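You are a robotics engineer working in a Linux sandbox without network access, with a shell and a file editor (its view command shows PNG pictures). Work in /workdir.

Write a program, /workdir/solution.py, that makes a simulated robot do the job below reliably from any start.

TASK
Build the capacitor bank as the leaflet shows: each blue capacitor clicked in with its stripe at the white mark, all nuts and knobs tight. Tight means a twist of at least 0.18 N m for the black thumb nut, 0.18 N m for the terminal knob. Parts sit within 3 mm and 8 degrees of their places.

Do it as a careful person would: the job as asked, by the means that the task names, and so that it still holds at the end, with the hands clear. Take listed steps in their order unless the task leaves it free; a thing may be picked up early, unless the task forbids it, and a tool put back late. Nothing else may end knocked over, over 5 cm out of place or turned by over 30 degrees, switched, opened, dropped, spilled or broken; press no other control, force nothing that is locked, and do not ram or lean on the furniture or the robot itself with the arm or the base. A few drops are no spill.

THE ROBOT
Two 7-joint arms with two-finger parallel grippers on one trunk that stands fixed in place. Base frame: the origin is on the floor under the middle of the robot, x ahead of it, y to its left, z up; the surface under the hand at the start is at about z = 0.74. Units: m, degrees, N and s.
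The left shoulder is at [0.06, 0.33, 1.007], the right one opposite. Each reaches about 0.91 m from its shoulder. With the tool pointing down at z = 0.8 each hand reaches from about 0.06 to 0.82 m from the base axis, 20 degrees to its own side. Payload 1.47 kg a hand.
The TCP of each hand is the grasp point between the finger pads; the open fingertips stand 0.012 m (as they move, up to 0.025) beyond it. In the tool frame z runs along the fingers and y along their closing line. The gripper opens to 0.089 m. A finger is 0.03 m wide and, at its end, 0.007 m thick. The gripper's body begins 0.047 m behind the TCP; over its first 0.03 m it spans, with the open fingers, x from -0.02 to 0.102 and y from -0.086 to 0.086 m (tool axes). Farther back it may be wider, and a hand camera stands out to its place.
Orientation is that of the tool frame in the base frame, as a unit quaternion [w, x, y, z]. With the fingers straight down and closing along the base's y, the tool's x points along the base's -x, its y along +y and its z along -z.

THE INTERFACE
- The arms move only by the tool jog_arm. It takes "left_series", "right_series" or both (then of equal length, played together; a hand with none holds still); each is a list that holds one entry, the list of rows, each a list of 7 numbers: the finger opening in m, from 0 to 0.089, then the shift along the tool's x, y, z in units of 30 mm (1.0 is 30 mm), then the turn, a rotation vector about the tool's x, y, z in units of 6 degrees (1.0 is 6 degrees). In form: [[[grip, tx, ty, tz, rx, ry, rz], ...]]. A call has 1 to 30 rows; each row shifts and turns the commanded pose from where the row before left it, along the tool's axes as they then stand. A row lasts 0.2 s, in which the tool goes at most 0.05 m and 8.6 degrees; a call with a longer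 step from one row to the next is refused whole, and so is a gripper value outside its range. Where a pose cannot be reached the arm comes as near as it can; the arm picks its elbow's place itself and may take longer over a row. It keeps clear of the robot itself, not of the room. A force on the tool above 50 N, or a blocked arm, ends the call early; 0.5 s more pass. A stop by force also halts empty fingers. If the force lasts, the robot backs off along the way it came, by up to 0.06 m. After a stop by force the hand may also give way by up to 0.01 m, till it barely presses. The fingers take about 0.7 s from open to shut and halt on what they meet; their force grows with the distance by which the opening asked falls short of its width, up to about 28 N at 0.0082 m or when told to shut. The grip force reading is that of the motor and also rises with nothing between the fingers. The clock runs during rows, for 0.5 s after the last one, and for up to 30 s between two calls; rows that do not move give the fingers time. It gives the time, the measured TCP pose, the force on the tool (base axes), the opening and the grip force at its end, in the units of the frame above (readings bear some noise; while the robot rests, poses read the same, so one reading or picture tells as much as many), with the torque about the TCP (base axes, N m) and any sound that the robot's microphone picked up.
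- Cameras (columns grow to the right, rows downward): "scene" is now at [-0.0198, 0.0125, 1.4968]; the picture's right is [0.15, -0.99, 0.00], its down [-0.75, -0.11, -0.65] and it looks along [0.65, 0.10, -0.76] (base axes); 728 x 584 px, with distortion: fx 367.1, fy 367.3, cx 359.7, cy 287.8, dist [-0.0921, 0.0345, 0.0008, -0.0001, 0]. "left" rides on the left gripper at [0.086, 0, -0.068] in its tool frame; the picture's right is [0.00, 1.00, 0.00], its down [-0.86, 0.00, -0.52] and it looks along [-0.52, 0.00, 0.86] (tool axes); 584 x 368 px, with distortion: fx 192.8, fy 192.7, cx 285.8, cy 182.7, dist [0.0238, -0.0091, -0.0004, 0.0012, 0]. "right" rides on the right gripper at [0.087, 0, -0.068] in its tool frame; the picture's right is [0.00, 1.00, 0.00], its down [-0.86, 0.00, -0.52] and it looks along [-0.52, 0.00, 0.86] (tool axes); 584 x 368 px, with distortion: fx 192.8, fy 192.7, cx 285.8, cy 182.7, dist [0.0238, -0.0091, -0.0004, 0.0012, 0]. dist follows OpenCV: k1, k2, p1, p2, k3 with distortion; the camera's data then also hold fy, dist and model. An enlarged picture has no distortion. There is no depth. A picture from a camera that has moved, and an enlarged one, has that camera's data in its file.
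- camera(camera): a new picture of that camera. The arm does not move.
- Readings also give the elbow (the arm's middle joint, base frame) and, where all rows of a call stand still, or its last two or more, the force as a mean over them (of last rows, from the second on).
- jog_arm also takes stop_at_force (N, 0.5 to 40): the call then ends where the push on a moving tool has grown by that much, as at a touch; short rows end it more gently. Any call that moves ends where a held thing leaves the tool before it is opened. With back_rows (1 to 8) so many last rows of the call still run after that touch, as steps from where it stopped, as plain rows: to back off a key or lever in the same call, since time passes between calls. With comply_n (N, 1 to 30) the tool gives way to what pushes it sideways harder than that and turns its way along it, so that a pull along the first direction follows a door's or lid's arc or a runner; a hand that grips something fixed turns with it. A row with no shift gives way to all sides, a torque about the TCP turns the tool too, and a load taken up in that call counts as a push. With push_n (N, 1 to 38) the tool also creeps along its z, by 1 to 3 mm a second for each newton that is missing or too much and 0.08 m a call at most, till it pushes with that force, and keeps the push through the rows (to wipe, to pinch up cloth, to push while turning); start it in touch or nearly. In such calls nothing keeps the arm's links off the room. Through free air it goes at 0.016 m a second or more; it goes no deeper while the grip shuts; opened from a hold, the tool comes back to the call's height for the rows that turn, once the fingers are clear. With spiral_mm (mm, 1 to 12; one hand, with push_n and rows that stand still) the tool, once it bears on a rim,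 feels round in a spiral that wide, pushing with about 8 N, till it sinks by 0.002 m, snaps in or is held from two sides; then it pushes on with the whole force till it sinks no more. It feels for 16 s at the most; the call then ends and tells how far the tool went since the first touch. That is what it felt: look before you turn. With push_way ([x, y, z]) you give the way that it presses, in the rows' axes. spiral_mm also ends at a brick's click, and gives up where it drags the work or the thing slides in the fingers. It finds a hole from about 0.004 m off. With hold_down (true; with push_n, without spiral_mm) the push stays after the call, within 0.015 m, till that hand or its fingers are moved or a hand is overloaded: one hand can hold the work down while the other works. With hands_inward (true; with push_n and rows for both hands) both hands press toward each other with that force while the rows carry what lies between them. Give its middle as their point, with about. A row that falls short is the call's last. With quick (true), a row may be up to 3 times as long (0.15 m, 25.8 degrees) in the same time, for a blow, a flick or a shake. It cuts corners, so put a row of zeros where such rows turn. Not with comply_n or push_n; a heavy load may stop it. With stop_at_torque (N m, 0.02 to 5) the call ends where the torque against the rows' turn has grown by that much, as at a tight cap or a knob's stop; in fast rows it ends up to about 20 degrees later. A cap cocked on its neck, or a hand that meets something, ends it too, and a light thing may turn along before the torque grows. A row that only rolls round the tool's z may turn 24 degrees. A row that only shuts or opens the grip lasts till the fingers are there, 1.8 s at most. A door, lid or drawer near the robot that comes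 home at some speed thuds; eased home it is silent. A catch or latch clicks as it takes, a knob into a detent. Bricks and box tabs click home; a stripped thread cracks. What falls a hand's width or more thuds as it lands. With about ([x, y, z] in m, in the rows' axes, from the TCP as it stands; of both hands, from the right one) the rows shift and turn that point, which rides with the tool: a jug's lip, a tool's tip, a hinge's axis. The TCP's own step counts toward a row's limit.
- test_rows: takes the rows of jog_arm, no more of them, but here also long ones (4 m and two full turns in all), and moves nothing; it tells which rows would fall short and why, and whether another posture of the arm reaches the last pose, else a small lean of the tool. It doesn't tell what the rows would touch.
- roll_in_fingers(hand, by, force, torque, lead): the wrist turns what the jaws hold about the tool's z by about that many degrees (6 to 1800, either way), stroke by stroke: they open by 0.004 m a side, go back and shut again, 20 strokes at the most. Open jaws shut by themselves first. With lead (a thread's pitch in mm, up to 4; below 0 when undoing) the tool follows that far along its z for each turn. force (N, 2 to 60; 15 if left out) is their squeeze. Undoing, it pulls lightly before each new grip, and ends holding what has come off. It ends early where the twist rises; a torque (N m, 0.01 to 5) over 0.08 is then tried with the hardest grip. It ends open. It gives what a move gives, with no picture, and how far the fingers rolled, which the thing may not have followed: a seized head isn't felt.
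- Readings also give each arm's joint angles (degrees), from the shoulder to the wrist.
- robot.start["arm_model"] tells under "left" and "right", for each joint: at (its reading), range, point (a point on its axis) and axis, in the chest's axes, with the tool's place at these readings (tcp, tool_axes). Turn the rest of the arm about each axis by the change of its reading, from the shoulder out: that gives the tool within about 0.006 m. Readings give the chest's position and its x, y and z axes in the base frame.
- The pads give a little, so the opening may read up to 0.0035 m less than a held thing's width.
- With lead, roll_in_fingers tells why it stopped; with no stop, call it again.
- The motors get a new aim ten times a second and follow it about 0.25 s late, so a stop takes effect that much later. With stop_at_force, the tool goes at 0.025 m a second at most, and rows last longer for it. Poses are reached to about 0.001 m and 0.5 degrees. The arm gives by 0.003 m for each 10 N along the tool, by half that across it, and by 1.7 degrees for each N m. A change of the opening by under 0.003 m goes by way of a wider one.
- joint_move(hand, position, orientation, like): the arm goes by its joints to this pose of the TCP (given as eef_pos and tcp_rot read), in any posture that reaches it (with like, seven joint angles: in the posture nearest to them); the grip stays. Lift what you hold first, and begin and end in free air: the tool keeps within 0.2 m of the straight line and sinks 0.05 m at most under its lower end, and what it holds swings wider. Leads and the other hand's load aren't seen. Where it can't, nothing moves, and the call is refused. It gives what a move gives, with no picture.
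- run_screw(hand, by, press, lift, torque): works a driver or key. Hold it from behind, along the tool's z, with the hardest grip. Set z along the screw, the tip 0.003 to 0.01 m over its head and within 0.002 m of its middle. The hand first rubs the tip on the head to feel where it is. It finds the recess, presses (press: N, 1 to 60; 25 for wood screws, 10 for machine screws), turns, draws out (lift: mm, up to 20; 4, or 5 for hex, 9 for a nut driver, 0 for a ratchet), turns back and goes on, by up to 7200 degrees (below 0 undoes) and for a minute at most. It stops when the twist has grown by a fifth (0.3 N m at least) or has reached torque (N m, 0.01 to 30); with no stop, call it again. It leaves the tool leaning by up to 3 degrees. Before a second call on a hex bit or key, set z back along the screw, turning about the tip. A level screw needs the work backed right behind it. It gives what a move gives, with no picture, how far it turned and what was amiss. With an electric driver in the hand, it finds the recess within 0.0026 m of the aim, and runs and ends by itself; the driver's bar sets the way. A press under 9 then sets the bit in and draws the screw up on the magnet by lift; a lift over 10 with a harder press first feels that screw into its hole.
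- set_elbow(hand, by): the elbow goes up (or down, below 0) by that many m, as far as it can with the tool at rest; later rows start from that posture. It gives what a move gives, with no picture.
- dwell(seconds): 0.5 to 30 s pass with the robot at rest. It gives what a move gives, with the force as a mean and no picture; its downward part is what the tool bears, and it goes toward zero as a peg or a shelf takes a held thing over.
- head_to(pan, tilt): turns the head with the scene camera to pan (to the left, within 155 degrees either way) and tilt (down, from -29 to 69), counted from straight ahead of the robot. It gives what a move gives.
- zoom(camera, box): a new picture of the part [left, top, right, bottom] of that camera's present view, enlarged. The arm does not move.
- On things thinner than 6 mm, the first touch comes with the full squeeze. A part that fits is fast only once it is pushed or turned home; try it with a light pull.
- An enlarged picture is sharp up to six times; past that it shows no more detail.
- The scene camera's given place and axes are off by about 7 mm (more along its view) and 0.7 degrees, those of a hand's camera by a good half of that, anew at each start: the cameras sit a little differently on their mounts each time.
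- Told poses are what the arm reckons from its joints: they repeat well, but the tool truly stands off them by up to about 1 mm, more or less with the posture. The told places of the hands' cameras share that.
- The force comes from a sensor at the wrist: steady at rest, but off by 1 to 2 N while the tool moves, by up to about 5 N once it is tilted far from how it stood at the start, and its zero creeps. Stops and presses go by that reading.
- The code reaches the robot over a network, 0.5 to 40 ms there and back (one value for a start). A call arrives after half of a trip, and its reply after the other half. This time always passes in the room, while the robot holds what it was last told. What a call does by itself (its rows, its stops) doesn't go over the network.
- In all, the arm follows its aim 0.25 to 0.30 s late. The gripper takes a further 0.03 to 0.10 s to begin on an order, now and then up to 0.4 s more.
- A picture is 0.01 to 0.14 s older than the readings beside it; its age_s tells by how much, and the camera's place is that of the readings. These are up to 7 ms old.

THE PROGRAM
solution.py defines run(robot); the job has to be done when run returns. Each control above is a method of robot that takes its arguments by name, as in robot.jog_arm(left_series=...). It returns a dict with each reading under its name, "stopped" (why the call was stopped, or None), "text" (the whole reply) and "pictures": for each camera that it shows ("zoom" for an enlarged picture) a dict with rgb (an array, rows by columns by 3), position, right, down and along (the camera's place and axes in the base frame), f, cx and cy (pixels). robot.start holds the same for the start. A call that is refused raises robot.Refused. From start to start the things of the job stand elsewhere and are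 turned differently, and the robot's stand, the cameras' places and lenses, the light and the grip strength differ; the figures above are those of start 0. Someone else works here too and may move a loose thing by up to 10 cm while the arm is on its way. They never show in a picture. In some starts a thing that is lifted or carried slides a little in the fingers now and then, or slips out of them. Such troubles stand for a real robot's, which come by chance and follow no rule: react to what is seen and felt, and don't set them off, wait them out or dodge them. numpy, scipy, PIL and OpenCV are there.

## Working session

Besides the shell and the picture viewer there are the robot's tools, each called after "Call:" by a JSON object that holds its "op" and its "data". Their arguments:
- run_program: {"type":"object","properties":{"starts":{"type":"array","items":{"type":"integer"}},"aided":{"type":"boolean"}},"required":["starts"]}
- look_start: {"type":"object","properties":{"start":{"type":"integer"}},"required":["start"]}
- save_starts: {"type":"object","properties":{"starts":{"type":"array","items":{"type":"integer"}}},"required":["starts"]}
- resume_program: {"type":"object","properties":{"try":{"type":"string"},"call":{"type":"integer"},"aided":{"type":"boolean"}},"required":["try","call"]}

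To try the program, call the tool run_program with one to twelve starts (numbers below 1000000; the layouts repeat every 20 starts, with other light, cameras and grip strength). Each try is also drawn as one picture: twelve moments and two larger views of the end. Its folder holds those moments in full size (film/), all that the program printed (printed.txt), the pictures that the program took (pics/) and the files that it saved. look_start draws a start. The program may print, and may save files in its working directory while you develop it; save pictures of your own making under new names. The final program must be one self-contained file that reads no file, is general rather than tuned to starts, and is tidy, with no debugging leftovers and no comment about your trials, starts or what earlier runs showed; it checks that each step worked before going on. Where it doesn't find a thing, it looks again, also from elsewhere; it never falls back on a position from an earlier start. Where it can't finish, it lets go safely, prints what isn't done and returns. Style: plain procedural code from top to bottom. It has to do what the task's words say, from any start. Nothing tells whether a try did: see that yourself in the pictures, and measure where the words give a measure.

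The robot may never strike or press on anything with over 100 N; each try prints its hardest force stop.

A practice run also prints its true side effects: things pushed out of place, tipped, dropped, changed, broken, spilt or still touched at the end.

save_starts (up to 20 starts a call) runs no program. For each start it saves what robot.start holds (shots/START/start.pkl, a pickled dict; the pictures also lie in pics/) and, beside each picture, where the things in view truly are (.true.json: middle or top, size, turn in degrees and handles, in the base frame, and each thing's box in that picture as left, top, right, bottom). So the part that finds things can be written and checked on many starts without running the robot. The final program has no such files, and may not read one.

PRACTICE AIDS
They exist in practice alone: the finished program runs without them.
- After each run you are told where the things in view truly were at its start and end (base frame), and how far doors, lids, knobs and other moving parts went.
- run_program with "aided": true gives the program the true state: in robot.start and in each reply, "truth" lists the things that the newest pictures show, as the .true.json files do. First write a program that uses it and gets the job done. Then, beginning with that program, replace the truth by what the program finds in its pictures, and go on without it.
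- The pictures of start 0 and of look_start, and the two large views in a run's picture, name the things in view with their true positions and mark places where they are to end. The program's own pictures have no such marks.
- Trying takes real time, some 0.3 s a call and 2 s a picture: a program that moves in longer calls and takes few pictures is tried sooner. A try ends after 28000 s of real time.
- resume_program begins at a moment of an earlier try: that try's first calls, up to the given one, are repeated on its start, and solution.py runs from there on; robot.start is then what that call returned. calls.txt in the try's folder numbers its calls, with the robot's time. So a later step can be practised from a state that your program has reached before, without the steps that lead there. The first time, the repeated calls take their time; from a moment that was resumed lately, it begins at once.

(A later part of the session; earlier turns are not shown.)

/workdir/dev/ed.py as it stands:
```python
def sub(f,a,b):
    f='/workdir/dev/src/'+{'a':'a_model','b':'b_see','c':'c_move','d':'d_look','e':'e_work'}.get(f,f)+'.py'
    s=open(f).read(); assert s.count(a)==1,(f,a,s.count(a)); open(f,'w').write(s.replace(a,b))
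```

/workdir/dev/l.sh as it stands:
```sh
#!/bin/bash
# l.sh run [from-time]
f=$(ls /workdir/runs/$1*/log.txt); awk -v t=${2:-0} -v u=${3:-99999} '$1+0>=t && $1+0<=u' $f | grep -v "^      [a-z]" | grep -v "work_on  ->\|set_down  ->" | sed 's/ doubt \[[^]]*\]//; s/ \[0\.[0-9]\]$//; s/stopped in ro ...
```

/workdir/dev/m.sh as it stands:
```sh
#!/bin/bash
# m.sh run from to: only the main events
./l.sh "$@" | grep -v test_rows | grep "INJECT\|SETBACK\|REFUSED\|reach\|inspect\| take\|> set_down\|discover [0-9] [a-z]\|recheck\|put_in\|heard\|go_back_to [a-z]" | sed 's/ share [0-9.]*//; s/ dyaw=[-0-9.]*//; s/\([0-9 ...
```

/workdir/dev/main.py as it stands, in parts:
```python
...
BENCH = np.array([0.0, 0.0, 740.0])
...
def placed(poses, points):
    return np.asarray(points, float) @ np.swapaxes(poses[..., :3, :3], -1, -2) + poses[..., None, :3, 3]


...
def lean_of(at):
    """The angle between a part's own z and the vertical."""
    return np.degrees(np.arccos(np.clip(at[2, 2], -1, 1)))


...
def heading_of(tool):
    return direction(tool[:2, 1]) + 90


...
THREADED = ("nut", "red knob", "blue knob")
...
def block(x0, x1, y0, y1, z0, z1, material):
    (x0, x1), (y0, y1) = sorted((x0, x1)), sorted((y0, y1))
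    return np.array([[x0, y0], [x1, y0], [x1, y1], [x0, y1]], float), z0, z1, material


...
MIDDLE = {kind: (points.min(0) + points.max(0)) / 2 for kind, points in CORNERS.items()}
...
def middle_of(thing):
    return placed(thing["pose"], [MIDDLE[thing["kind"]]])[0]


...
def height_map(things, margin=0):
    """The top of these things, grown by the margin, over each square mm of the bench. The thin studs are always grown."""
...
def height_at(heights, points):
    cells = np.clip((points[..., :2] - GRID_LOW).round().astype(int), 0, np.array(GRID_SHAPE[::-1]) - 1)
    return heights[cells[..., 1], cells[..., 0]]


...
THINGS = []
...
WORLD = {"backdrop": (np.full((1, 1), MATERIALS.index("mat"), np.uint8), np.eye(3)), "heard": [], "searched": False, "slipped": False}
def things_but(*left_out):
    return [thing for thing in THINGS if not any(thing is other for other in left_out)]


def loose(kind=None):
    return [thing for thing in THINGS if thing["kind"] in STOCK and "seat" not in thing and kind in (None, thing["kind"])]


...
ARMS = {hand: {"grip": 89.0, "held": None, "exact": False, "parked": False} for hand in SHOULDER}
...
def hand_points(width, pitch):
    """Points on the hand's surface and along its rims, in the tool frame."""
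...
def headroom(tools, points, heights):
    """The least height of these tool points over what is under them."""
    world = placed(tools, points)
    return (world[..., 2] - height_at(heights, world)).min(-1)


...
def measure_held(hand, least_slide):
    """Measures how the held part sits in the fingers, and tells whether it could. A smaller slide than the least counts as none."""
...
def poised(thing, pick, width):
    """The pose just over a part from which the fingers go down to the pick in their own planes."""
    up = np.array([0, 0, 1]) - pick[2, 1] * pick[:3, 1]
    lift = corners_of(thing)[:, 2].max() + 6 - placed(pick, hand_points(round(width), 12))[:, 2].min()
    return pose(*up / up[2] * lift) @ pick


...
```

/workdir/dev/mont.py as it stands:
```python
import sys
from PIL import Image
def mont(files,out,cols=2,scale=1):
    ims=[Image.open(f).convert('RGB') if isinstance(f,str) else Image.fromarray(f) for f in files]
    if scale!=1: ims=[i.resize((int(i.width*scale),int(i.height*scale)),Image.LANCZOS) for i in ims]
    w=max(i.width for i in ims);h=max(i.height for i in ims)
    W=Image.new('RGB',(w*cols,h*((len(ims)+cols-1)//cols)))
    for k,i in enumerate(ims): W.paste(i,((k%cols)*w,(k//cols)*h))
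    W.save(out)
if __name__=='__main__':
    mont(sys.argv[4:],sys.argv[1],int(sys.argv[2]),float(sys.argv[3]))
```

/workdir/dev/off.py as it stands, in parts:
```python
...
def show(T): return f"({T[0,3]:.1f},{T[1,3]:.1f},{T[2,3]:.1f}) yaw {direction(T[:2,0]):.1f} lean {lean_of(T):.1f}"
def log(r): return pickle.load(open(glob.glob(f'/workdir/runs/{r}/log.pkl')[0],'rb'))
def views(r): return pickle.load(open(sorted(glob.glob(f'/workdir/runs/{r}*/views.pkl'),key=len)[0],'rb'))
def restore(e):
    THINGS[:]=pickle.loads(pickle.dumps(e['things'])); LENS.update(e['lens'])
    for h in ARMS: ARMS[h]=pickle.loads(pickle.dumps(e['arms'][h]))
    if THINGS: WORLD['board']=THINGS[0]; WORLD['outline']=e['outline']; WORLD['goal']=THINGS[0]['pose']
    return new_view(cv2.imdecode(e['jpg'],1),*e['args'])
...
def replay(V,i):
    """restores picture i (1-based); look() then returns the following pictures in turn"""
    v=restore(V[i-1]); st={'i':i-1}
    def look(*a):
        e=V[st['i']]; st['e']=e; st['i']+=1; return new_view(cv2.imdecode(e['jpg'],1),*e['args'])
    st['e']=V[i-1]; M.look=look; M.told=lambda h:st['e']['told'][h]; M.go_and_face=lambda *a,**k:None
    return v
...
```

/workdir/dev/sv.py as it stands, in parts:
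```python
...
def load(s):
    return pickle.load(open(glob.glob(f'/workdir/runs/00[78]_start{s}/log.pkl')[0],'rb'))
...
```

```bash
cd /workdir/dev; ./m.sh 034_start47 | tail -32 | cut -c1-140; ./m.sh 034_start42 | tail -12 | cut -c1-140
```

```text
 681.4 # 96 inspect right nut(701,47,12|-32,85) True TRUTH d=[-0, -0, 0.2] tilt=90
 690.6 # 96 take right nut(701,47,12|-32,85) (19,1,4|3,110) 26 16 w=25.3
 690.6 # 96 > set_down right (675,-150,32|20,160)
 725.9 #101 inspect right nut(681,-147,13|-70,92) True TRUTH d=[0, 0, 0.3] tilt=90
 736.9 #101 take right nut(681,-147,13|-70,92) (-5,17,23|106,150) 26 16 w=25.3
 736.9 #101 > set_down right (650,-150,29|0,165)
 740.3 #101 SETBACK the nut slipped out
 745.9 #102 discover 1 nut(640,-159,0|28,0) TRUTH d=[2, 1, -0.0] tilt=180
 761.9 #106 inspect right nut(637,-159,16|177,179) 8.17 -> True TRUTH d=[-0, 0, 0.1] tilt=180
 772.5 #106 take right nut(637,-159,16|177,179) (10,-6,-10|149,60) 26 16 w=26.0
 772.5 #106 > set_down right (575,-350,31|0,165)
 800.0 #110 inspect right nut(572,-338,14|83,95) True TRUTH d=[0, 0, 0.5] tilt=90 [1.0]
 809.9 #110 take right nut(572,-338,14|83,95) (-9,-14,1|-93,90) 26 16 w=25.3
 809.9 #110 > set_down right (575,-375,29|0,180)
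 833.3 #114 inspect right nut(575,-375,13|87,93) True TRUTH d=[0, 0, 0.4] tilt=90
 845.3 #114 take right nut(575,-375,13|87,93) (-4,-12,26|-108,150) 26 16 w=25.3
 845.3 #114 > set_down right (550,-375,30|20,165)
 859.9 #114 right hand out of reach, approached as far as the arm can: row 2 (row 2: joint 6 at its end (1 is at the shoulder); short by 0.0
 870.3 #116 inspect right nut(543,-377,0|127,0) 47.27 -> True TRUTH d=[0, -0, 0.0] tilt=0
 876.4 #116 take right nut(543,-377,0|127,0) (0,0,26|-140,180) 26 14 w=25.3
 885.0 #118 put_in right (92,27,79|-90,0) under 79.6
 917.5 #125 SETBACK the nut does not sit right
 932.6 #127 discover 1 nut(760,-18,0|-0,0) TRUTH d=[-0, 2, -3.0] tilt=26
 955.2 #131 inspect right nut(758,-25,3|128,30) True TRUTH d=[-1, -0, -0.7] tilt=26
 955.2 #131 SETBACK no grip frees the nut
 973.7 #133 discover 1 nut(307,97,0|19,0) TRUTH d=[-311, -43, -74.0] tilt=0
 993.2 #137 inspect left nut(294,61,50|95,68) -20.18 -> True TRUTH d=[-316, -79, -28.2] tilt=0
 1003.2 #137 SETBACK the fingers did not get the nut
 1013.8 #139 discover 1 nut(320,-621,8|-125,60) TRUTH d=[-438, -606, 1.6] tilt=26
 1017.7 #140 recheck lost nut(320,-621,8|-125,60)
 1017.7 #140 inspect right nut(320,-621,8|-125,60) False TRUTH d=[-438, -606, 1.6] tilt=26
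 1020.4 #141 discover 1 nut(324,-620,8|13,60) TRUTH d=[-435, -606, 1.7] tilt=26
 1738.1 #194 take right blue knob(538,-301,0|-118,0) (0,0,32|140,180) 26 14 w=25.6
 1742.9 #196 INJECTED DROP blue knob at (554,-138,83|47,179) over board True
 1742.9 #196 SETBACK the blue knob slipped out
 1751.0 #198 discover 2 blue knob(588,-128,43|144,144) TRUTH d=[0, -1, 5.0] tilt=155
 1766.5 #202 inspect right blue knob(588,-128,39|93,144) True TRUTH d=[0, -1, 1.1] tilt=155
 1766.5 #202 SETBACK no grip frees the blue knob
 1797.3 #205 discover 2 blue knob(586,-127,44|-168,134) TRUTH d=[1, -0, 7.6] tilt=155
 1812.2 #209 inspect right blue knob(588,-126,39|-8,147) True TRUTH d=[0, -0, 1.2] tilt=155
 1812.2 #209 SETBACK no grip frees the blue knob
 1846.1 #212 discover 2 blue knob(586,-127,43|-108,135) TRUTH d=[0, -1, 6.7] tilt=155
 1861.6 #216 inspect right blue knob(588,-126,40|89,148) True TRUTH d=[0, -0, 1.7] tilt=155
 1861.6 #216 SETBACK no grip frees the blue knob
```

```bash
cd /workdir/dev; ./l.sh 034_start47 876 935 | cut -c1-260; grep -c "roll_in_fingers" ../runs/03[134]*/log.txt | awk -F: '{s+=$2} END{print s}'; grep -h "roll_in_fingers" ../runs/0[23]*/log.txt | sed 's/.*w=[0-9.]* //' | cut -c1-70 | sed 's/[0-9][0-9.]*/N/g' | sort | uniq -c | sort -rn | head
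```

```text
  876.4 #116 take right nut(543,-377.2,0|127.6,0) (0,0,26.9|-140,180) 26 14 -> None w=25.3
  879.9 #117 measure_held right 2 -> True [-1.4, -0.4, 26.8, -0.1, -0.1, -139.9]best 0.87 TRUTH d=[-1.1, -1, -2.4] dyaw=-145.6 tilt=0
  879.9 #118 sight_board view -> True (587.9,50.7,0|-92,0)share 0.65
  881.9 #118    home_in off [0.69, -0.41] miss [-0.61, 0.39, 0.4]
  882.9 #118    jog F4 at (613.8,-42.8,106.5|37.9,179.9) F=[0.1, 1, -0.2] w=24.9 
  885.0 #118    jog_arm {'push_n': 4} at (614.3,-42.3,106.4|37.9,179.8) F=[0, 0.3, 3.7] w=25.3 
  885.0 #118 put_in right (92,27,79.8|-90,0) -> None under 79.6
  905.1 #118    roll_in_fingers {'by': 1800} at (614.1,-41.8,103.3|38.5,179.7) F=[-0.2, 1.9, -0.3] w=5.5 the grip shut on nothing {'fingers rolled': 180, 'strokes': 2}
  905.1 #119 measure_seated right nut(611.7,-42.2,74|178,0) -> None best 0.10
  909.4 #120 sight_board view -> True (588.1,49.7,0|-91.9,0)share 0.61
  909.4 #121 measure_seated right nut(612,-43.1,74|178.1,0) -> None best 0.12
  914.2 #121    joint_move right drift 16 -> 7 [21.2, 33.2, 7, 80.4, -4.1, 66.9, -99.8]
  914.2 #122 sight_board view -> True (587.7,49.6,0|-92,0)share 0.57
  914.2 #123 measure_seated right nut(611.4,-43.3,74|178,0) -> None best 0.05
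  917.5 #124 sight_board view -> True (588.3,49.8,0|-92.1,0)share 0.56
  917.5 #125 measure_seated right nut(611.9,-43.1,74|177.9,0) -> None best 0.10
  917.5 #125 SETBACK the nut does not sit right
  923.2 #125    joint_move right drift 61 -> 36 [-34.4, -14.9, -32.3, 121.3, -8.3, 71.4, 6.7]
  924.5 #125    joint_move right drift 36 -> 8 [-62.6, -12.4, -7, 121.3, -1.5, 70.9, 0.9]
  924.5 #126 discover 1 
  924.5 #126 survey  -> None {'nut': 1} [1.4]
  924.5 #126 > search_bench False
  931.7 #126    joint_move right drift 41 -> 15 [15.4, 34.2, 15.4, 84.1, -9.7, 63, 125.2]
  932.6 #126    joint_move right drift 15 -> 9 [20.4, 33.7, 8.9, 84, -5.6, 62.8, 122.8]
  932.6 #127 sight_board view True -> True (588.3,49.8,0|-92,0)share 0.60
  932.6 #127 discover 1 nut(760.5,-18.3,0|-0.7,0) TRUTH d=[-0.5, 2.7, -3.0] dyaw=-124.7 tilt=26
  932.6 #127 search_bench  -> None
  932.6 #127 > work_on nut (92,27,74|0,0)
281
    267  {'fingers rolled': N, 'strokes': N}
    131 the twist at the wrist rose to the torque asked for {'fingers rolled':
      4 the twist at the wrist rose to the torque asked for {'stops so far': '
      4  {'stops so far': 'N, the hardest at N N', 'fingers rolled': N, '
      4  {'stops so far': 'N, the hardest at N N', 'fingers rolled': N, 
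      1 the grip shut on nothing {'heard': 'thud', 'fingers rolled': N, 's
      1 the grip shut on nothing {'fingers rolled': N, 'strokes': N}
      1 it turns too hard, or the strokes slip, at about N N m {'fingers ro
```

```bash
cd /workdir/runs; grep -l "shut on nothing" 0*/log.txt; python3 - <<'E'
import re,glob
rows=[]
for f in sorted(glob.glob('03[134]*/log.txt')+glob.glob('02[5-9]*/log.txt')):
    L=open(f).read().splitlines(); kind=None; last=None
    for i,l in enumerate(L):
        m=re.search(r' take \w+ ([a-z ]+)\(',l)
        if m: kind=m.group(1)
        m=re.search(r'measure_held.*TRUTH d=\[([^]]*)\]',l)
        if m: last=[float(x) for x in m.group(1).split(',')]
        m=re.search(r'put_in.*under ([0-9.]+)',l)
        if m and kind in('nut','red knob','blue knob') and last:
            nxt=[x for x in L[i+1:i+3] if 'roll_in' in x]
            rows.append((kind[-4:],float(m.group(1)),last[2],round(float(m.group(1))-last[2],1),f[:11],'NOTHING' if nxt and 'nothing' in nxt[0] else ''))
for k in('nut','knob'):
    r=[x for x in rows if x[0]==k]; import numpy as np
    print(k,len(r),'under',np.percentile([x[1] for x in r],[0,10,50,90,100]),'dz',np.percentile([x[2] for x in r],[0,10,50,90,100]),'true',np.percentile([x[3] for x in r],[0,10,50,90,100]))
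    print(sorted(r,key=lambda x:-x[3])[:5])
print([x for x in rows if x[5]])
E
```

```text
025_start4/log.txt
034_start47/log.txt
nut 67 under [78.2  79.12 79.8  80.1  80.5 ] dz [-2.4  -0.94 -0.3   0.3   1.6 ] true [78.4  79.46 80.   80.5  82.  ]
[('nut', 79.6, -2.4, 82.0, '034_start47', 'NOTHING'), ('nut', 80.5, -1.4, 81.9, '034_start40', ''), ('nut', 79.7, -1.0, 80.7, '029_start6/', ''), ('nut', 79.8, -0.9, 80.7, '031_start12', ''), ('nut', 80.0, -0.6, 80.6, '029_start3/', '')]
knob 54 under [44.1  44.4  44.9  45.27 46.7 ] dz [-1.2  -0.87 -0.2   0.3   1.2 ] true [44.   44.5  45.05 45.57 47.3 ]
[('knob', 46.4, -0.9, 47.3, '031_start12', ''), ('knob', 45.5, -1.2, 46.7, '034_start57', ''), ('knob', 44.9, -0.9, 45.8, '031_start12', ''), ('knob', 44.9, -0.8, 45.7, '033_start2/', ''), ('knob', 44.9, -0.7, 45.6, '033_start15', '')]
[('nut', 79.6, -0.5, 80.1, '025_start4/', 'NOTHING'), ('nut', 79.6, -2.4, 82.0, '034_start47', 'NOTHING')]
```

```bash
cd /workdir/dev; grep -B7 "shut on nothing" ../runs/025_start4/log.txt | cut -c1-220; cat > t13.py <<'E'
from off import *
import re
out=[]
for f in sorted(glob.glob('/workdir/runs/03[134]*/log.txt')+glob.glob('/workdir/runs/029*/log.txt')):
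    r=f.split('/')[-2]; V=None
    for l in open(f):
        m=re.match(r'\s*[0-9.]+ #\s*(\d+) measure_held (\w+) \d -> True.*TRUTH d=\[([^]]*)\]',l)
        if not m: continue
        V=V or views(r); i=int(m.group(1)); h=m.group(2); held=V[i-1]['arms'][h]['held']
        if held['kind'] not in THREADED: continue
        replay(V,i); before=ARMS[h]['held']['grasp'].copy(); M.measure_held(h,0); T=V[i-1]['told'][h]; k=held['kind']
        mid=lambda g:placed(T@g,[MIDDLE[k]])[0]
        tr=min((np.array(t['centre'])*1e3-BENCH for t in V[i-1]['truth']),key=lambda c:norm(c-mid(before)))
        out.append((r,i,h,k,(mid(ARMS[h]['held']['grasp'])-mid(before))[2],(tr-mid(before))[2]))
for k in ('nut','knob'):
    a=np.array([o[4:] for o in out if k in o[3]]); s=abs(a[:,1])<1.8
    print(k,len(a),'raw-true',np.percentile(a[:,0]-a[:,1],[0,5,25,50,75,95,100]),'raw when none',np.percentile(a[s,0],[0,5,25,50,75,95,100]),'true when none',np.percentile(a[s,1],[0,5,25,50,75,95,100]))
    print([(o[0][4:],o[1],round(o[4],1),round(o[5],1)) for o in out if k in o[3] and (abs(o[5])>1.2 or abs(o[4])>1.2)])
E
python3 t13.py
```

```text
  678.3 # 95    jog_arm {'stop_at_force': 5} at (714.6,-338.1,27.4|11.4,179.7) F=[-0.2, 0.2, 0.6] w=40.0  {}
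  679.5 # 95 take right nut(715.0,-338.4,0.0|11.7,0.0) (0.0,0.0,26.9|0.0,180.0) 26 14 -> None w=25.3 [0.0]
  682.2 # 96 measure_held right -> True [-0.6, 0.7, 27.6, -0.1, -0.0, 0.1]best 0.84 TRUTH d=[1.4, -0.4, -0.5] dyaw=-164.9 tilt=0 [0.0]
  682.2 # 97 sight_board view -> True (598.5,49.1,0.0|-85.2,0.0)share 0.49 doubt [0.41, 0.25, 0.37, 0.1, 0.1, 0.17] [0.0]
  683.9 # 97    home_in off [0.5, -0.05] miss [-0.2, 0.15, 0.29]
  685.0 # 97    jog_arm {'stop_at_force': 3} at (632.7,-40.6,107.2|34.9,179.6) F=[2.1, 1.0, -2.7] w=25.3 stopped in row 1 (right hand): touch {}
  685.0 # 97 put_in right (92.0,27.0,79.6|120.0,0.0) -> None under 79.6 [0.1]
  704.9 # 97    roll_in_fingers {'by': 1800} at (634.8,-47.5,116.6|34.7,178.7) F=[0.0, -0.2, 0.4] w=0.0 the grip shut on nothing {'heard': 'thud', 'fingers rolled': 180.0, 'strokes': 2}
nut 64 raw-true [-1.14 -0.75 -0.18  0.19  0.45  0.88  1.18] raw when none [-1.08 -0.61  0.13  0.48  0.74  1.27  1.86] true when none [-1.71 -0.43  0.1   0.3   0.6   1.2   1.4 ]
[('start6', 64, np.float64(1.3), np.float64(0.2)), ('start10', 63, np.float64(-1.5), np.float64(-2.1)), ('start10', 65, np.float64(-1.1), np.float64(-2.3)), ('start10', 66, np.float64(-1.1), np.float64(-2.2)), ('start10', 68, np.float64(-1.4), np.float64(-2.1)), ('start10', 69, np.float64(-1.1), np.float64(-1.7)), ('start13', 75, np.float64(1.3), np.float64(0.9)), ('start2', 74, np.float64(1.8), np.float64(2.1)), ('start40', 67, np.float64(1.9), np.float64(1.4)), ('start47', 117, np.float64(1.8), np.float64(2.4)), ('start57', 80, np.float64(1.3), np.float64(0.4)), ('start59', 107, np.float64(1.1), np.float64(1.4))]
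knob 55 raw-true [-1.64 -0.5  -0.06  0.3   0.59  1.08  1.8 ] raw when none [-1.28 -0.65  0.3   0.54  0.79  1.63  3.4 ] true when none [-1.25 -0.57 -0.1   0.2   0.7   1.13  1.6 ]
[('start6', 133, np.float64(1.2), np.float64(0.8)), ('start15', 105, np.float64(2.4), np.float64(1.6)), ('start17', 115, np.float64(3.4), np.float64(1.6)), ('start17', 117, np.float64(-1.3), np.float64(-1.2)), ('start17', 118, np.float64(-1.0), np.float64(-2.2)), ('start17', 120, np.float64(-0.9), np.float64(-1.2)), ('start42', 166, np.float64(1.3), np.float64(0.3)), ('start42', 174, np.float64(1.7), np.float64(1.1)), ('start57', 172, np.float64(1.6), np.float64(1.2))]
```

```bash
cd /workdir/runs; grep -h -B3 -A1 "spiral" 0[23]*/log.txt | cut -c1-250 | head -60; ./../dev/l.sh 033_start10 480 560 | head -5 >/dev/null
```

```text
  687.6 #116    home_in off [0.0, 0.0] miss [-0.2, 0.12, -9.09]
  688.5 #116    jog_arm {'stop_at_force': 3} at (567.7,35.3,119.8|33.8,177.4) F=[0.9, 0.3, 0.4] w=25.5 stopped in row 1 (right hand): touch {}
  688.5 #117 measure_held right -> True [-0.5, -0.5, 25.3, 1.1, -3.1, 40.0]best 0.57 TRUTH d=[-0.9, -0.4, -0.5] dyaw=-104.2 tilt=0 [0.1]
  705.7 #117    jog_arm {'push_n': 8, 'spiral_mm': 3} at (567.4,32.9,119.7|32.7,177.2) F=[2.4, 2.1, 7.6] w=25.5  {'the right tool went since the first touch': [-0.0008, -0.0027, -0.0002]}
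  706.5 #118 measure_held right -> True [-0.9, -0.9, 24.6, 1.4, -4.2, 40.0]best 0.64 TRUTH d=[-0.1, 0.4, -0.0] dyaw=-103.9 tilt=0 [0.0]
--
  708.1 #119    home_in off [-0.57, 0.66] miss [-0.57, 0.56, -9.52]
  709.0 #119    jog_arm {'stop_at_force': 3} at (569.0,34.5,119.9|34.1,175.6) F=[0.5, 0.4, 2.5] w=25.5 stopped in row 1 (right hand): touch {}
  709.0 #120 measure_held right -> True [-0.9, -1.1, 24.7, 1.8, -5.2, 40.0]best 0.58 TRUTH d=[-0.2, 0.3, 0.2] dyaw=-105.0 tilt=0 [0.1]
  726.3 #120    jog_arm {'push_n': 8, 'spiral_mm': 3} at (570.4,36.4,119.6|33.4,175.2) F=[1.6, 3.4, 7.1] w=25.5  {'the right tool went since the first touch': [0.0011, 0.0016, 0.0001]}
  727.0 #121 measure_held right -> True [-0.8, -0.9, 24.0, 2.1, -5.9, 40.0]best 0.65 TRUTH d=[-1.0, -0.0, -0.6] dyaw=-105.6 tilt=0 [0.0]
--
  728.7 #122    home_in off [-1.76, -0.95] miss [-1.76, -0.85, -9.6]
  729.7 #122    jog_arm {'stop_at_force': 3} at (569.7,35.5,119.4|33.9,173.1) F=[1.0, 0.4, 2.8] w=25.5 stopped in row 1 (right hand): touch {}
  729.7 #123 measure_held right -> True [-1.2, -1.1, 23.8, 2.4, -6.8, 40.0]best 0.74 TRUTH d=[-1.0, -0.5, -0.4] dyaw=-105.2 tilt=2 [0.0]
  736.8 #123    jog_arm {'push_n': 8, 'spiral_mm': 3} at (570.7,35.1,119.3|34.0,172.2) F=[-1.1, -1.0, 3.1] w=25.5 stopped in row 3 (right hand): it sank and bears again, or is held from two sides; the com {'the right tool went since the first touch':
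  737.5 #123 SETBACK the nut does not go in
--
  858.5 #141    home_in off [-0.88, 0.1] miss [-0.88, 0.1, -10.95]
  859.5 #141    jog_arm {'stop_at_force': 3} at (567.6,33.7,121.1|3.8,175.4) F=[0.8, 0.5, -0.6] w=25.2 stopped in row 1 (left hand): touch {}
  859.5 #142 measure_held left -> True [-2.5, 2.4, 23.7, -0.9, -5.7, -19.9]best 0.69 TRUTH d=[0.5, -1.5, 2.4] dyaw=-144.3 tilt=0 [0.0]
  876.7 #142    jog_arm {'push_n': 8, 'spiral_mm': 3} at (567.0,31.2,121.4|3.2,174.8) F=[3.3, 2.4, 6.8] w=25.2  {'the left tool went since the first touch': [-0.0018, -0.0017, 0.0002]}
  877.5 #143 measure_held left -> True [-2.5, 2.2, 24.1, -0.9, -6.2, -19.9]best 0.67 TRUTH d=[0.9, -1.9, 2.2] dyaw=-144.7 tilt=0 [0.0]
--
  879.1 #144    home_in off [-0.42, 2.36] miss [-0.32, 2.26, -11.56]
  880.0 #144    jog_arm {'stop_at_force': 3} at (566.1,31.6,121.4|3.2,173.2) F=[0.1, 1.5, 1.0] w=25.2 stopped in row 1 (left hand): touch {}
  880.0 #145 measure_held left -> True [-2.4, 2.1, 23.6, -1.0, -6.5, -19.9]best 0.67 TRUTH d=[0.2, -1.6, 1.8] dyaw=-143.9 tilt=1 [0.0]
  897.2 #145    jog_arm {'push_n': 8, 'spiral_mm': 3} at (561.6,27.4,121.9|2.6,172.8) F=[1.8, -1.9, 5.3] w=25.2  {'the left tool went since the first touch': [-0.0047, -0.0039, 0.0004]}
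  898.0 #146 measure_held left -> True [-2.0, 1.8, 24.7, -1.1, -7.2, -19.9]best 0.65 TRUTH d=[0.1, -1.9, 0.9] dyaw=-144.5 tilt=1 [0.0]
--
  898.9 #147    home_in off [0.0, 0.0] miss [2.79, 4.65, -10.96]
  899.8 #147    jog_arm {'stop_at_force': 3} at (564.9,28.8,121.5|3.4,173.0) F=[-1.0, 1.0, 2.1] w=25.2 stopped in row 1 (left hand): touch {}
  899.8 #148 measure_held left -> True [-1.9, 1.9, 24.5, -1.2, -7.6, -19.9]best 0.65 TRUTH d=[-0.7, -2.2, 1.0] dyaw=-144.6 tilt=1 [0.1]
  916.8 #148    jog_arm {'push_n': 8, 'spiral_mm': 3} at (564.0,31.1,121.5|2.2,172.5) F=[1.6, 1.4, 7.3] w=25.2  {'the left tool went since the first touch': [-0.0006, 0.0024, -0.0002]}
  917.6 #148 SETBACK the nut does not go in
--
  379.1 # 71    home_in off [0.0, 0.0] miss [-0.09, -0.16, -0.58]
  380.1 # 71    jog_arm {'stop_at_force': 3} at (616.5,139.1,105.8|-14.9,179.5) F=[0.2, -0.1, 0.9] w=25.6 stopped in row 1 (left hand): touch {}
  380.1 # 72 measure_held left -> True [0.8, 0.8, 24.5, -0.3, 0.3, 99.9]best 0.78 TRUTH d=[-1.9, 1.2, 1.3] dyaw=135.2 tilt=0 [0.0]
  395.5 # 72    jog_arm {'push_n': 8, 'spiral_mm': 3} at (613.1,144.7,104.2|-17.0,179.3) F=[0.4, -1.0, 1.0] w=25.6 stopped in row 3 (left hand): it sank and bears again, or is held from two sides {'the left tool went since the first touch': [-0.0035,
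  395.5 # 72 put_in left (-92.0,27.0,79.6|-30.0,0.0) -> None under 79.7 [0.2]
--
  479.9 # 88    home_in off [0.0, 0.0] miss [0.0, 0.14, -0.25]
  481.0 # 88    jog_arm {'stop_at_force': 3} at (618.7,138.6,106.0|-25.7,179.9) F=[0.4, -0.4, 1.0] w=25.6 stopped in row 1 (left hand): touch {}
  481.0 # 89 measure_held left -> True [0.4, 0.5, 24.4, -0.3, 0.1, 179.9]best 0.83 TRUTH d=[-1.6, 0.8, 1.6] dyaw=35.5 tilt=0 [0.0]
  498.2 # 89    jog_arm {'push_n': 8, 'spiral_mm': 3} at (616.4,143.9,104.3|-25.5,179.4) F=[2.8, 1.2, 8.7] w=25.3  {'the left tool went since the first touch': [-0.0026, 0.0055, -0.0018]}
  498.2 # 89 put_in left (-92.0,27.0,79.6|-120.0,0.0) -> None under 80.0 [0.2]
--
  492.7 # 67    jog_arm {'stop_at_force': 4} at (546.7,-17.0,108.5|-27.5,179.8) F=[-0.2, -0.8, 0.7] w=25.6 stopped in row 2 (left hand): touch {}
  494.9 # 67    jog_arm {'push_n': 4} at (546.7,-17.0,108.5|-27.5,179.8) F=[-0.8, -1.5, 3.4] w=25.6  {}
  494.9 # 68 measure_held left 2 -> True [-2.8, -0.2, 26.4, 0.1, 0.1, -0.1]best 0.85 TRUTH d=[0.3, -0.1, 2.1] dyaw=-96.5 tilt=0 [0.1]
  507.3 # 68    jog_arm {'push_n': 8, 'spiral_mm': 3} at (538.3,-18.2,108.0|-29.5,178.7) F=[0.1, -11.0, 8.0] w=25.6  {'the left tool went since the first touch': [-0.0083, -0.0015, -0.0005]}
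  508.0 # 69 measure_held left 0 -> True [-1.6, 0.2, 27.5, 0.0, -0.4, -0.1]best 0.89 TRUTH d=[-0.2, 1.2, 0.6] dyaw=-99.0 tilt=0 [0.1]
--
  252.8 # 53    jog_arm {'stop_at_force': 5} at (609.6,55.4,96.3|-90.3,177.2) F=[0.4, 2.6, -1.8] w=40.0 stopped in row 7 (left hand): touch {}
  254.9 # 53    jog_arm {'push_n': 5} at (610.1,55.0,93.9|-90.0,177.7) F=[-0.9, 4.3, 2.9] w=40.0  {}
  254.9 # 54 measure_held left 2 -> True [0.5, 0.6, 26.2, -0.1, 0.3, 0.2]best 0.37 TRUTH d=[-0.5, 0.6, 2.7] dyaw=-0.2 tilt=1 [0.3]
  272.0 # 54    jog_arm {'push_n': 8, 'spiral_mm': 3} at (606.5,56.0,91.4|-90.9,174.0) F=[1.5, 4.7, 5.7] w=40.0  {'the left tool went since the first touch': [-0.0036, 0.0011, -0.0027]}
  272.0 # 54 put_in left (0.0,27.0,64.0|0.0,0.0) -> None under 65.3 [1.2]
--
```

```bash
cd /workdir/dev; sed -i "s/        if held\['kind'\] not in THREADED: continue//; s/for k in ('nut','knob'):/for k in ('nut','knob','capacitor','strap','bar','snubber'):/" t13.py; python3 - <<'E'
s=open('t13.py').read()
s=s[:s.index("    print(k,len(a)")]+"""    print(k,len(a),*[f"thr{t}: {np.percentile(np.where(abs(a[:,0])<t,0,a[:,0])-a[:,1],[0,5,50,95,100]).round(1)}" for t in (0,1,1.5,2)])
"""
open('t13.py','w').write(s)
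E
time python3 t13.py
```

```text
nut 64 thr0: [-1.1 -0.7  0.2  0.9  1.2] thr1: [-1.2 -0.9 -0.3  0.9  1.2] thr1.5: [-1.4 -1.  -0.3  2.   2.3] thr2: [-2.4 -1.4 -0.3  2.   2.3]
knob 55 thr0: [-1.6 -0.5  0.3  1.1  1.8] thr1: [-1.1 -0.9 -0.   1.   1.8] thr1.5: [-1.1 -0.9 -0.1  1.2  2.2] thr2: [-1.2 -1.  -0.2  1.2  2.2]
capacitor 194 thr0: [-0.8 -0.4  0.5  1.3  2.3] thr1: [-0.7 -0.4  0.1  1.2  2.3] thr1.5: [-0.8 -0.5  0.   0.9  2.3] thr2: [-1.  -0.5  0.   0.8  2.2]
strap 33 thr0: [-0.5 -0.5  0.1  0.7  0.7] thr1: [-1.2 -0.9 -0.1  0.6  0.9] thr1.5: [-1.2 -0.9 -0.1  0.8  1.6] thr2: [-1.2 -0.9 -0.1  0.8  1.6]
bar 57 thr0: [-2.2 -1.8 -0.2  1.7  4.1] thr1: [-2.2 -1.8 -0.   1.7  4.1] thr1.5: [-2.2 -1.8  0.   1.7  4.1] thr2: [-1.6 -0.8 -0.   1.7  4.1]
snubber 31 thr0: [-0.9 -0.6  0.6  1.5  2.3] thr1: [-0.6 -0.5  0.3  1.5  2.3] thr1.5: [-0.7 -0.5  0.1  1.4  2.3] thr2: [-0.7 -0.5 -0.1  0.6  0.6]
real	0m47.051s
user	0m43.185s
sys	0m3.328s
```

```bash
cd /workdir/runs; for f in 02[5-9]*/log.txt 03*/log.txt; do echo "$(grep -o "heard.*" $f | grep -o "snap" | wc -l)-$(grep -o "heard.*" $f | grep -o "pop" | wc -l)"; done | sort | uniq -c; grep -h -o "heard[^}]*" 0[23]*/log.txt | sed 's/, .fingers.*//; s/, .stops.*//' | sort | uniq -c | sort -rn | head -20; ../dev/l.sh 034_start57 | grep -n -B8 -A22 "pop" | cut -c1-190 | head -60
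```

```text
      1 0-0
      1 1-0
     29 6-0
      2 6-1
      4 7-1
      1 9-4
    256 heard': 'snap'
     11 heard': 'pop'
      1 heard': 'thud, thud'
      1 heard': 'thud'
315-  905.5 #110 search_bench  -> None
316-  905.5 #110 > work_on snubber (0,-67,15|0,0)
317-  906.9 #111 sight_board view False -> True (581.3,-39.8,0|-95.3,0)share 0.59
318-  921.0 #113    joint_move right drift 26 -> 4 [25.3, 17.9, 3.7, 106.8, -1.2, 55.3, -9.8]
319-  921.0 #114 measure_anyhow right snubber(523.3,-65.6,35.2|79,67.3) view -> True colour 0.82
320-  921.0 #114 inspect right snubber(523.3,-65.6,35.2|79,67.3) None -> True  TRUTH d=[-0.1, 0.2, 2.8] dyaw=-180.0 tilt=68 share 0.59
321-  921.0 #114 > shift snubber(523.3,-65.6,35.2|79,67.3) (0,-67,15|0,0)
322-  921.0 #114 arm_agrees right [(522.6,-60.1,114.7|-4.5,152.3),(522.6,-60.1,54.7|-4.5,152.3),(500,-325,92.2|0,180),(500,-325,32.2|0,180)] -> True 
323:  928.4 #114    jog F5 at (523.4,-57.6,63.1|-4.7,152.2) F=[-1.2, 0.3, 2.2] w=62.4 touch {'heard': 'pop'}
324-  928.4 #114 SETBACK a finger met something by the snubber
325-  930.4 #114 > work_on capacitor (-52,58,14|0,0)
326-  932.3 #115 sight_board view False -> True (581,-40.2,0|-95.1,0)share 0.58
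327-  944.2 #118 measure_anyhow right snubber(525.1,-66.6,34.4|83.9,74.5) view -> True colour 0.79
328-  944.2 #118 inspect right snubber(525.1,-66.6,34.4|83.9,74.5) None -> True  TRUTH d=[2.4, 0.1, 0.9] dyaw=-176.1 tilt=68 share 0.58
329-  944.2 #118 > shift snubber(525.1,-66.6,34.4|83.9,74.5) (0,-67,15|0,0)
330-  944.2 #118 arm_agrees right [(526.1,-64,120.3|-5.5,171.7),(526.1,-64,60.3|-5.5,171.7),(500,-325,97.9|0,170),(500,-325,37.9|0,170)] -> True 
331-  951.7 #118    jog F5 at (525.9,-64,60.4|-5.7,171.9) F=[0.2, 0, 0.6] w=61.9 
332-  953.4 #118 take right snubber(525.1,-66.6,34.4|83.9,74.5) (-0,24.9,7.7|-90,100) 46 16 -> None w=46.1
333-  953.4 #118 > set_down right (500,-325,37.9|0,170)
334-  958.8 #118    jog F3 at (500,-325.2,41.1|-0.2,170.1) F=[-0.5, 0, 0.4] w=46.1 touch
335-  960.9 #118    jog_arm {'push_n': 3} at (499.7,-325.1,40.9|-0.3,170.2) F=[1.1, 0.1, 2.9] w=46.1 
336-  963.7 #118 shift  -> None 
337-  968.0 #118    joint_move right drift 36 -> 9 [-61.8, -12.4, -7.7, 121.3, -1.7, 71, 1.1]
338-  968.0 #119 discover 1 
339-  968.0 #119 survey  -> None
340-  968.0 #119 > work_on capacitor (-52,58,14|0,0)
341-  968.0 #119 > go_back_to capacitor(572.4,-91.6,14|-95.1,0)
342-  974.5 #119    joint_move right drift 33 -> 13 [12.7, 22.9, 12.6, 103.9, -5.9, 53.9, -52.3]
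343-  974.5 #120 sight_board view -> True (581.1,-40,0|-95,0)share 0.63
344-  974.5 #121 measure_seated right capacitor(572.6,-91.4,14|-95,0) -> [0.23, 1.69, 0.92, -0.79, -2.82, -177.98] best 0.58
345-  978.8 #121    joint_move right drift 27 -> 8 [17.7, 25.9, 7.5, 99.1, -4, 55.3, -143.3]
```

```bash
cd /workdir/runs; for f in 02[5-9]*/log.txt 03*/log.txt; do p=$(grep -c "heard.*pop" $f); [ $p -gt 0 ] && { echo "== $f"; grep -n "heard\|go_back_to cap" $f | awk '/pop/{p=1} p' | cut -c1-60,100-220 | sed 's/stopped in row.*touch//' | head -12; }; done; grep "push_n.: 17\|stop_at_force.: 17" 034_start57/log.txt | tail -12 | cut -c1-150; grep -A12 "link capacitor" 034_start57/*.txt | head -5
```

```text
== 027_start11/log.txt
152:  284.8 # 45    jog_arm {} at (625.0,45.0,64.8|-92.3,179: 'pop'}
162:  296.2 # 46 > go_back_to capacitor(618.8,-60.8,14.0|-93
170:  310.9 # 48 > go_back_to capacitor(556.9,-56.7,14.0|-93
178:  323.9 # 50 > go_back_to capacitor(621.8,-7.9,14.0|-93.
182:  331.4 # 52    jog_arm {} at (621.9,-8.5,52.9|-100.1,17': 'pop'}
183:  333.6 # 52    jog_arm {'push_n': 18} at (621.9,-8.6,52=34.8  {'heard': 'snap'}
191:  344.9 # 53 > go_back_to capacitor(619.2,-59.9,14.0|-93
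200:  363.0 # 55 > go_back_to capacitor(556.5,-55.1,14.0|-93
211:  386.8 # 57 > go_back_to capacitor(621.8,-7.9,14.0|-93.
219:  401.2 # 59 > go_back_to capacitor(560.1,-5.0,14.0|-93.
223:  409.3 # 61    jog_arm {} at (560.3,-6.1,53.6|-60.1,179: 'pop'}
224:  411.5 # 61    jog_arm {'push_n': 18} at (560.5,-6.2,534.4  {'heard': 'snap'}
== 028_start1/log.txt
105:  211.1 # 38    jog_arm {} at (596.2,-9.9,50.9|-96.5,179 'pop'}
111:  214.7 # 40 > go_back_to capacitor(584.9,-114.0,14.0|-9
119:  225.2 # 42 > go_back_to capacitor(522.6,-107.1,14.0|-9
127:  234.1 # 44 > go_back_to capacitor(590.1,-62.5,14.0|-96
135:  243.2 # 46 > go_back_to capacitor(528.7,-56.0,14.0|-96
147:  259.1 # 49 > go_back_to capacitor(596.6,-11.2,14.0|-96
153:  274.7 # 51    jog_arm {'push_n': 17} at (596.6,-12.0,80.0  {'heard': 'snap'}
165:  296.0 # 55    jog_arm {'push_n': 17} at (534.8,-3.5,50.7  {'heard': 'snap'}
== 029_start3/log.txt
439: 1076.9 #122    jog_arm {} at (576.1,-4.7,59.4|-180.0,17': 'pop'}
449: 1087.4 #123 > go_back_to capacitor(617.7,-34.3,14.0|-88
460: 1104.0 #127 > go_back_to capacitor(679.1,-32.3,14.0|-88
472: 1122.5 #130 > go_back_to capacitor(615.5,17.3,14.0|-87.
484: 1143.1 #134 > go_back_to capacitor(677.1,18.5,14.0|-88.
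492: 1152.0 #136 > go_back_to capacitor(613.4,68.4,14.0|-88.
502: 1166.5 #140 > go_back_to capacitor(675.4,70.3,14.0|-88.
== 031_start5/log.txt
208:  415.1 # 59    jog_arm {} at (664.6,45.9,51.2|-89.6,179: 'pop'}
214:  419.0 # 61 > go_back_to capacitor(604.1,-5.8,14.0|-89.
222:  429.4 # 63 > go_back_to capacitor(666.2,-6.5,14.0|-89.
230:  438.8 # 65 > go_back_to capacitor(604.4,45.3,14.0|-89.
238:  448.0 # 67 > go_back_to capacitor(665.0,46.3,14.0|-89.
242:  455.3 # 69    jog_arm {'push_n': 17} at (666.8,44.8,88.0  {'heard': 'snap'}
274:  509.1 # 76    jog_arm {'push_n': 17} at (603.1,98.1,50.3  {'heard': 'snap'}
302:  556.8 # 84    jog_arm {'push_n': 17} at (665.2,98.1,494.7  {'heard': 'snap'}
== 031_start6/log.txt
74:  164.8 # 18    jog_arm {} at (523.9,-62.8,50.9|7.3,179.8'pop'}
79:  167.3 # 20 > go_back_to capacitor(524.4,-63.7,14.0|-172
83:  176.6 # 22    jog_arm {'push_n': 17} at (525.5,-64.3,87.0  {'heard': 'snap'}
96:  202.6 # 26    jog_arm {'push_n': 17} at (575.0,-57.6,5034.8  {'heard': 'snap'}
111:  227.1 # 32    jog_arm {'push_n': 17} at (626.4,-50.8,5.8  {'heard': 'snap'}
124:  249.0 # 38    jog_arm {'stop_at_force': 17} at (515.9, w=34.8  {'heard': 'snap'}
148:  296.2 # 47    jog_arm {'push_n': 17} at (566.9,4.0,49.  {'heard': 'snap'}
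163:  327.0 # 53    jog_arm {'push_n': 17} at (619.0,10.6,50  {'heard': 'snap'}
== 034_start54/log.txt
87:  168.0 # 24    jog_arm {} at (411.1,119.8,81.8|-88.2,179d': 'pop'}
91:  171.3 # 26    jog_arm {'stop_at_force': 17} at (411.3,18] w=34.7  {'heard': 'snap'}
97:  175.2 # 28 > go_back_to capacitor(348.6,119.1,14.0|91.6
105:  185.9 # 30 > go_back_to capacitor(410.1,120.2,14.0|91.
122:  216.7 # 36    jog_arm {'push_n': 17} at (347.7,171.6,534.7  {'heard': 'snap'}
153:  265.2 # 46    jog_arm {'push_n': 17} at (346.4,223.8,634.7  {'heard': 'snap'}
168:  289.2 # 52    jog_arm {'push_n': 17} at (409.7,172.2,534.7  {'heard': 'snap'}
197:  344.4 # 60    jog_arm {'push_n': 17} at (408.0,223.2,534.7  {'heard': 'snap'}
== 034_start57/log.txt
356:  928.4 #114    jog_arm {'stop_at_force': 5} at (523.4,-] w=62.4  {'heard': 'pop'}
376:  968.0 #119 > go_back_to capacitor(572.4,-91.6,14.0|-95
391:  995.2 #125 > go_back_to capacitor(634.1,-97.2,14.0|-95
399: 1004.4 #127 > go_back_to capacitor(577.7,-39.5,14.0|-95
412: 1026.1 #133 > go_back_to capacitor(638.8,-45.1,14.0|-95
420: 1035.4 #135 > go_back_to capacitor(644.5,7.0,14.0|-95.2
432: 1051.7 #138 > go_back_to capacitor(581.5,12.6,14.0|-95.
  991.2 #125    jog_arm {'stop_at_force': 17} at (573.0,-92.0,90.4|79.9,179.6) F=[-1.9, -0.6, 4.4] w=0.0  {}
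  993.4 #125    jog_arm {'push_n': 17} at (573.8,-91.5,90.2|79.8,179.3) F=[-8.1, -2.8, 16.5] w=0.0  {}
 1000.5 #127    jog_arm {'stop_at_force': 17} at (634.9,-97.0,90.5|79.9,179.8) F=[-1.4, -0.5, 3.6] w=0.0  {}
 1002.7 #127    jog_arm {'push_n': 17} at (635.2,-96.9,90.3|79.9,179.8) F=[-8.3, -3.8, 16.7] w=0.0  {}
 1022.1 #133    jog_arm {'stop_at_force': 17} at (577.1,-39.4,90.3|80.0,179.8) F=[-0.6, 0.1, 2.4] w=0.0  {}
 1024.3 #133    jog_arm {'push_n': 17} at (577.3,-39.2,90.1|79.9,179.2) F=[-6.1, -2.3, 16.0] w=0.0  {}
 1031.5 #135    jog_arm {'stop_at_force': 17} at (639.8,-44.2,90.5|80.2,179.8) F=[-0.6, -0.1, 1.9] w=0.0  {}
 1033.7 #135    jog_arm {'push_n': 17} at (640.0,-44.1,90.4|80.2,179.8) F=[-8.4, -4.3, 17.2] w=0.0  {}
 1040.7 #137    jog_arm {'stop_at_force': 17} at (643.9,7.2,90.5|80.0,179.7) F=[-0.5, 0.2, 1.7] w=0.0  {}
 1042.9 #137    jog_arm {'push_n': 17} at (644.2,7.4,90.4|80.1,179.5) F=[-8.2, -4.8, 17.4] w=0.0  {}
 1078.4 #144    jog_arm {'stop_at_force': 17} at (582.6,11.7,90.6|79.7,179.8) F=[-0.6, -0.2, 1.2] w=0.0  {}
 1080.6 #144    jog_arm {'push_n': 17} at (583.6,12.2,90.2|80.0,179.4) F=[-7.5, -4.2, 16.4] w=0.0  {}
```

```bash
cd /workdir/dev; cat > t14.py <<'E'
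from off import *
for r,i,kind in (('034_start42',202,'blue knob'),('034_start47',131,'nut')):
    V=views(r); v=restore(V[i]); 
    if not loose(kind): v=restore(V[i-1])
    t=loose(kind)[-1]; B=WORLD['board']['pose']; print(r,show(t['pose']),'in board',show(inv(B)@t['pose']),placed(inv(B),[middle_of(t)]), 'axis',(inv(B)@t['pose'])[:3,2])
    if kind=='nut': print('leaflet',show(THINGS[1]['pose']),placed(inv(THINGS[1]['pose']),[middle_of(t)]))
    others=things_but(t); H=height_map(others,0)
    for pl in (shifting_options,plucking_options):
        o=pl(t); hr=np.array([[headroom(t['pose']@g,hand_points(round(w+5),4),H),headroom(poised(t,t['pose']@g,w),hand_points(round(w+5),4),H)] for h,w,g,*_ in o[:3000]]).reshape(-1,2)
        print(pl.__name__,len(o),(hr.min(1)>0.5).sum(),np.sort(hr.min(1))[-5:])
E
python3 t14.py; python3 - <<'E'
import sys; sys.path.insert(0,'/workdir/dev')
import subprocess
E
cat v.py
```

```text
034_start42 (588.6,-129.5,39.7) yaw 93.7 lean 143.2 in board (31.5,-34.3,39.7) yaw -173.6 lean 143.2 [[ 25.49 -30.99  30.58]] axis [-0.52  0.29 -0.8 ]
shifting_options 11616 0 [-28.72 -28.72 -28.53 -28.27 -28.07]
plucking_options 10278 0 [-24.13 -22.4  -20.52 -18.64 -18.25]
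034_start47 (759.9,-15.3,4.3) yaw -78.0 lean 29.0 in board (59.8,174.0,4.3) yaw 14.0 lean 29.0 [[ 63.71 174.03  11.34]] axis [0.48 0.01 0.87]
leaflet (870.8,-7.7,0.0) yaw -91.0 lean 0.0 [[  13.43 -110.67   11.34]]
shifting_options 731 0 [-20.73 -20.73 -14.57 -14.57 -14.57]
plucking_options 3265 0 [-8.38 -7.82 -7.82 -7.16 -7.16]
from off import *
# v.py run i,j,k-l [cols] [scale] [raw]: pictures (numbered as "#" after taking) with the things known at the next picture
V=views(sys.argv[1]); ii=[]
for p in sys.argv[2].split(','): a=list(map(int,p.split('-'))); ii+=range(a[0],a[-1]+1)
ims=[]
for i in ii:
    v=restore(V[i-1]); n=V[min(i,len(V)-1)]; th=list(n['things'])
    th+=[{'kind':a['held']['kind'],'pose':V[i-1]['told'][h]@a['held']['grasp']} for h,a in n['arms'].items() if a['held'] and V[i-1]['arms'][h]['held']]
    im=draw(v,[] if 'raw' in sys.argv else [t for t in th if t['kind']!='board' or 'board' in sys.argv])
    if im.shape[1]>600: im=cv2.resize(im,(584,int(584*im.shape[0]/im.shape[1])),interpolation=cv2.INTER_AREA) if len(ii)>2 else im
    cv2.putText(im,f"{i} {V[i-1]['tag']} {V[i-1]['t']}",(4,16),0,0.55,(255,255,0),1); ims.append(im)
mont(ims,'/workdir/pics/a.png',int(sys.argv[3]) if len(sys.argv)>3 else 3,float(sys.argv[4]) if len(sys.argv)>4 else 1)
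```

```bash
cd /workdir/dev; cat > /tmp/e.py <<'E'
from ed import sub
sub('a','''    "leaflet": [block(-210, 210, 12 * k - 96, 96 - 12 * k, 33 * k, 33 * k + 33, "print") for k in range(8)],''',
'''    "leaflet": [block(-210, 210, low / 2.75 - 96, 96 - low / 2.75, low, high, "print")
                for low, high in itertools.pairwise((0, 8, 18, 30, 48, 72, 100, 132, 165, 198, 231, 264))],''')
E
PYTHONPATH=. python3 /tmp/e.py; python3 --version; python3 t14.py | tail -4; python3 - <<'E'
import json,glob
for f in glob.glob('/workdir/shots/[0-3]/pics/*scene*.true.json'):
    d=json.load(open(f)); d=d if isinstance(d,list) else d.get('things',d)
    print([ (t['name'],t.get('centre'),t.get('size')) for t in d if 'leaf' in t['name'] or 'card' in t['name']])
E
```

```text
Python 3.13.15
034_start47 (759.9,-15.3,4.3) yaw -78.0 lean 29.0 in board (59.8,174.0,4.3) yaw 14.0 lean 29.0 [[ 63.71 174.03  11.34]] axis [0.48 0.01 0.87]
leaflet (870.8,-7.7,0.0) yaw -91.0 lean 0.0 [[  13.43 -110.67   11.34]]
shifting_options 731 0 [-14.57 -14.37 -14.37 -14.37 -14.37]
plucking_options 3265 0 [-2.15 -1.86 -1.86  0.07  0.07]
[]
[]
[]
[('leaflet', [0.824, -0.033, 0.873], [0.42, 0.193, 0.265])]
```

```bash
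cd /workdir/dev; cat > t15.py <<'E'
from off import *
V=views('034_start47'); v=restore(V[130]); t=loose('nut')[-1]; print(show(t['pose'])); others=things_but(t); H=height_map(others,0)
L=inv(THINGS[1]['pose']); print(placed(L,[middle_of(t)]))
for pl in (shifting_options,plucking_options):
    o=pl(t); R=[]
    for h,w,g,*_ in o:
        P=hand_points(round(w+5),4); pick=t['pose']@g; a=[]
        for T in (pick,poised(t,pick,w)):
            W=placed(T,P); d=W[:,2]-height_at(H,W); a.append((d.min(),P[d.argmin()].round(),placed(L,W[d.argmin()][None])[0].round()))
        R.append((min(a[0][0],a[1][0]),h,round(w),round(heading_of(pick)),round(180-lean_of(pick)),a))
    for r in sorted(R,key=lambda r:-r[0])[:4]: print(r)
E
python3 t15.py; python3 v.py 034_start47 129-131 3
```

```text
(759.9,-15.3,4.3) yaw -78.0 lean 29.0
[[  13.43 -110.67   11.34]]
(np.float64(-14.366004102260355), 'right', 26, -34, 42, [(np.float64(-14.366004102260355), array([ 15., -19.,  25.]), array([ 18., -85.,  34.])), (np.float64(26.070703590257878), array([-51.,  21., -80.]), array([  14., -218.,   90.]))])
(np.float64(-14.366004102260355), 'right', 26, -34, 42, [(np.float64(-14.366004102260355), array([ 15., -19.,  25.]), array([ 18., -85.,  34.])), (np.float64(26.070703590257878), array([-51.,  21., -80.]), array([  14., -218.,   90.]))])
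(np.float64(-14.366004102260355), 'left', 26, -34, 42, [(np.float64(-14.366004102260355), array([ 15., -19.,  25.]), array([ 18., -85.,  34.])), (np.float64(26.070703590257878), array([-51.,  21., -80.]), array([  14., -218.,   90.]))])
(np.float64(-14.366004102260355), 'left', 26, -34, 42, [(np.float64(-14.366004102260355), array([ 15., -19.,  25.]), array([ 18., -85.,  34.])), (np.float64(26.070703590257878), array([-51.,  21., -80.]), array([  14., -218.,   90.]))])
(np.float64(0.06764767253872606), 'right', 28, 10, 40, [(np.float64(0.06764767253872606), array([-49., -24., -80.]), array([  10., -213.,   64.])), (np.float64(25.033917191552305), array([-49., -24., -80.]), array([  10., -213.,   89.]))])
(np.float64(0.06764767253872606), 'left', 28, 10, 40, [(np.float64(0.06764767253872606), array([-49., -24., -80.]), array([  10., -213.,   64.])), (np.float64(25.033917191552305), array([-49., -24., -80.]), array([  10., -213.,   89.]))])
(np.float64(-1.8607151565208966), 'right', 28, 10, 40, [(np.float64(-1.8607151565208966), array([-49., -24., -80.]), array([  11., -216.,   62.])), (np.float64(25.033917191552305), array([-49., -24., -80.]), array([  11., -216.,   89.]))])
(np.float64(-1.8607151565208966), 'left', 28, 10, 40, [(np.float64(-1.8607151565208966), array([-49., -24., -80.]), array([  11., -216.,   62.])), (np.float64(25.033917191552305), array([-49., -24., -80.]), array([  11., -216.,   89.]))])
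```

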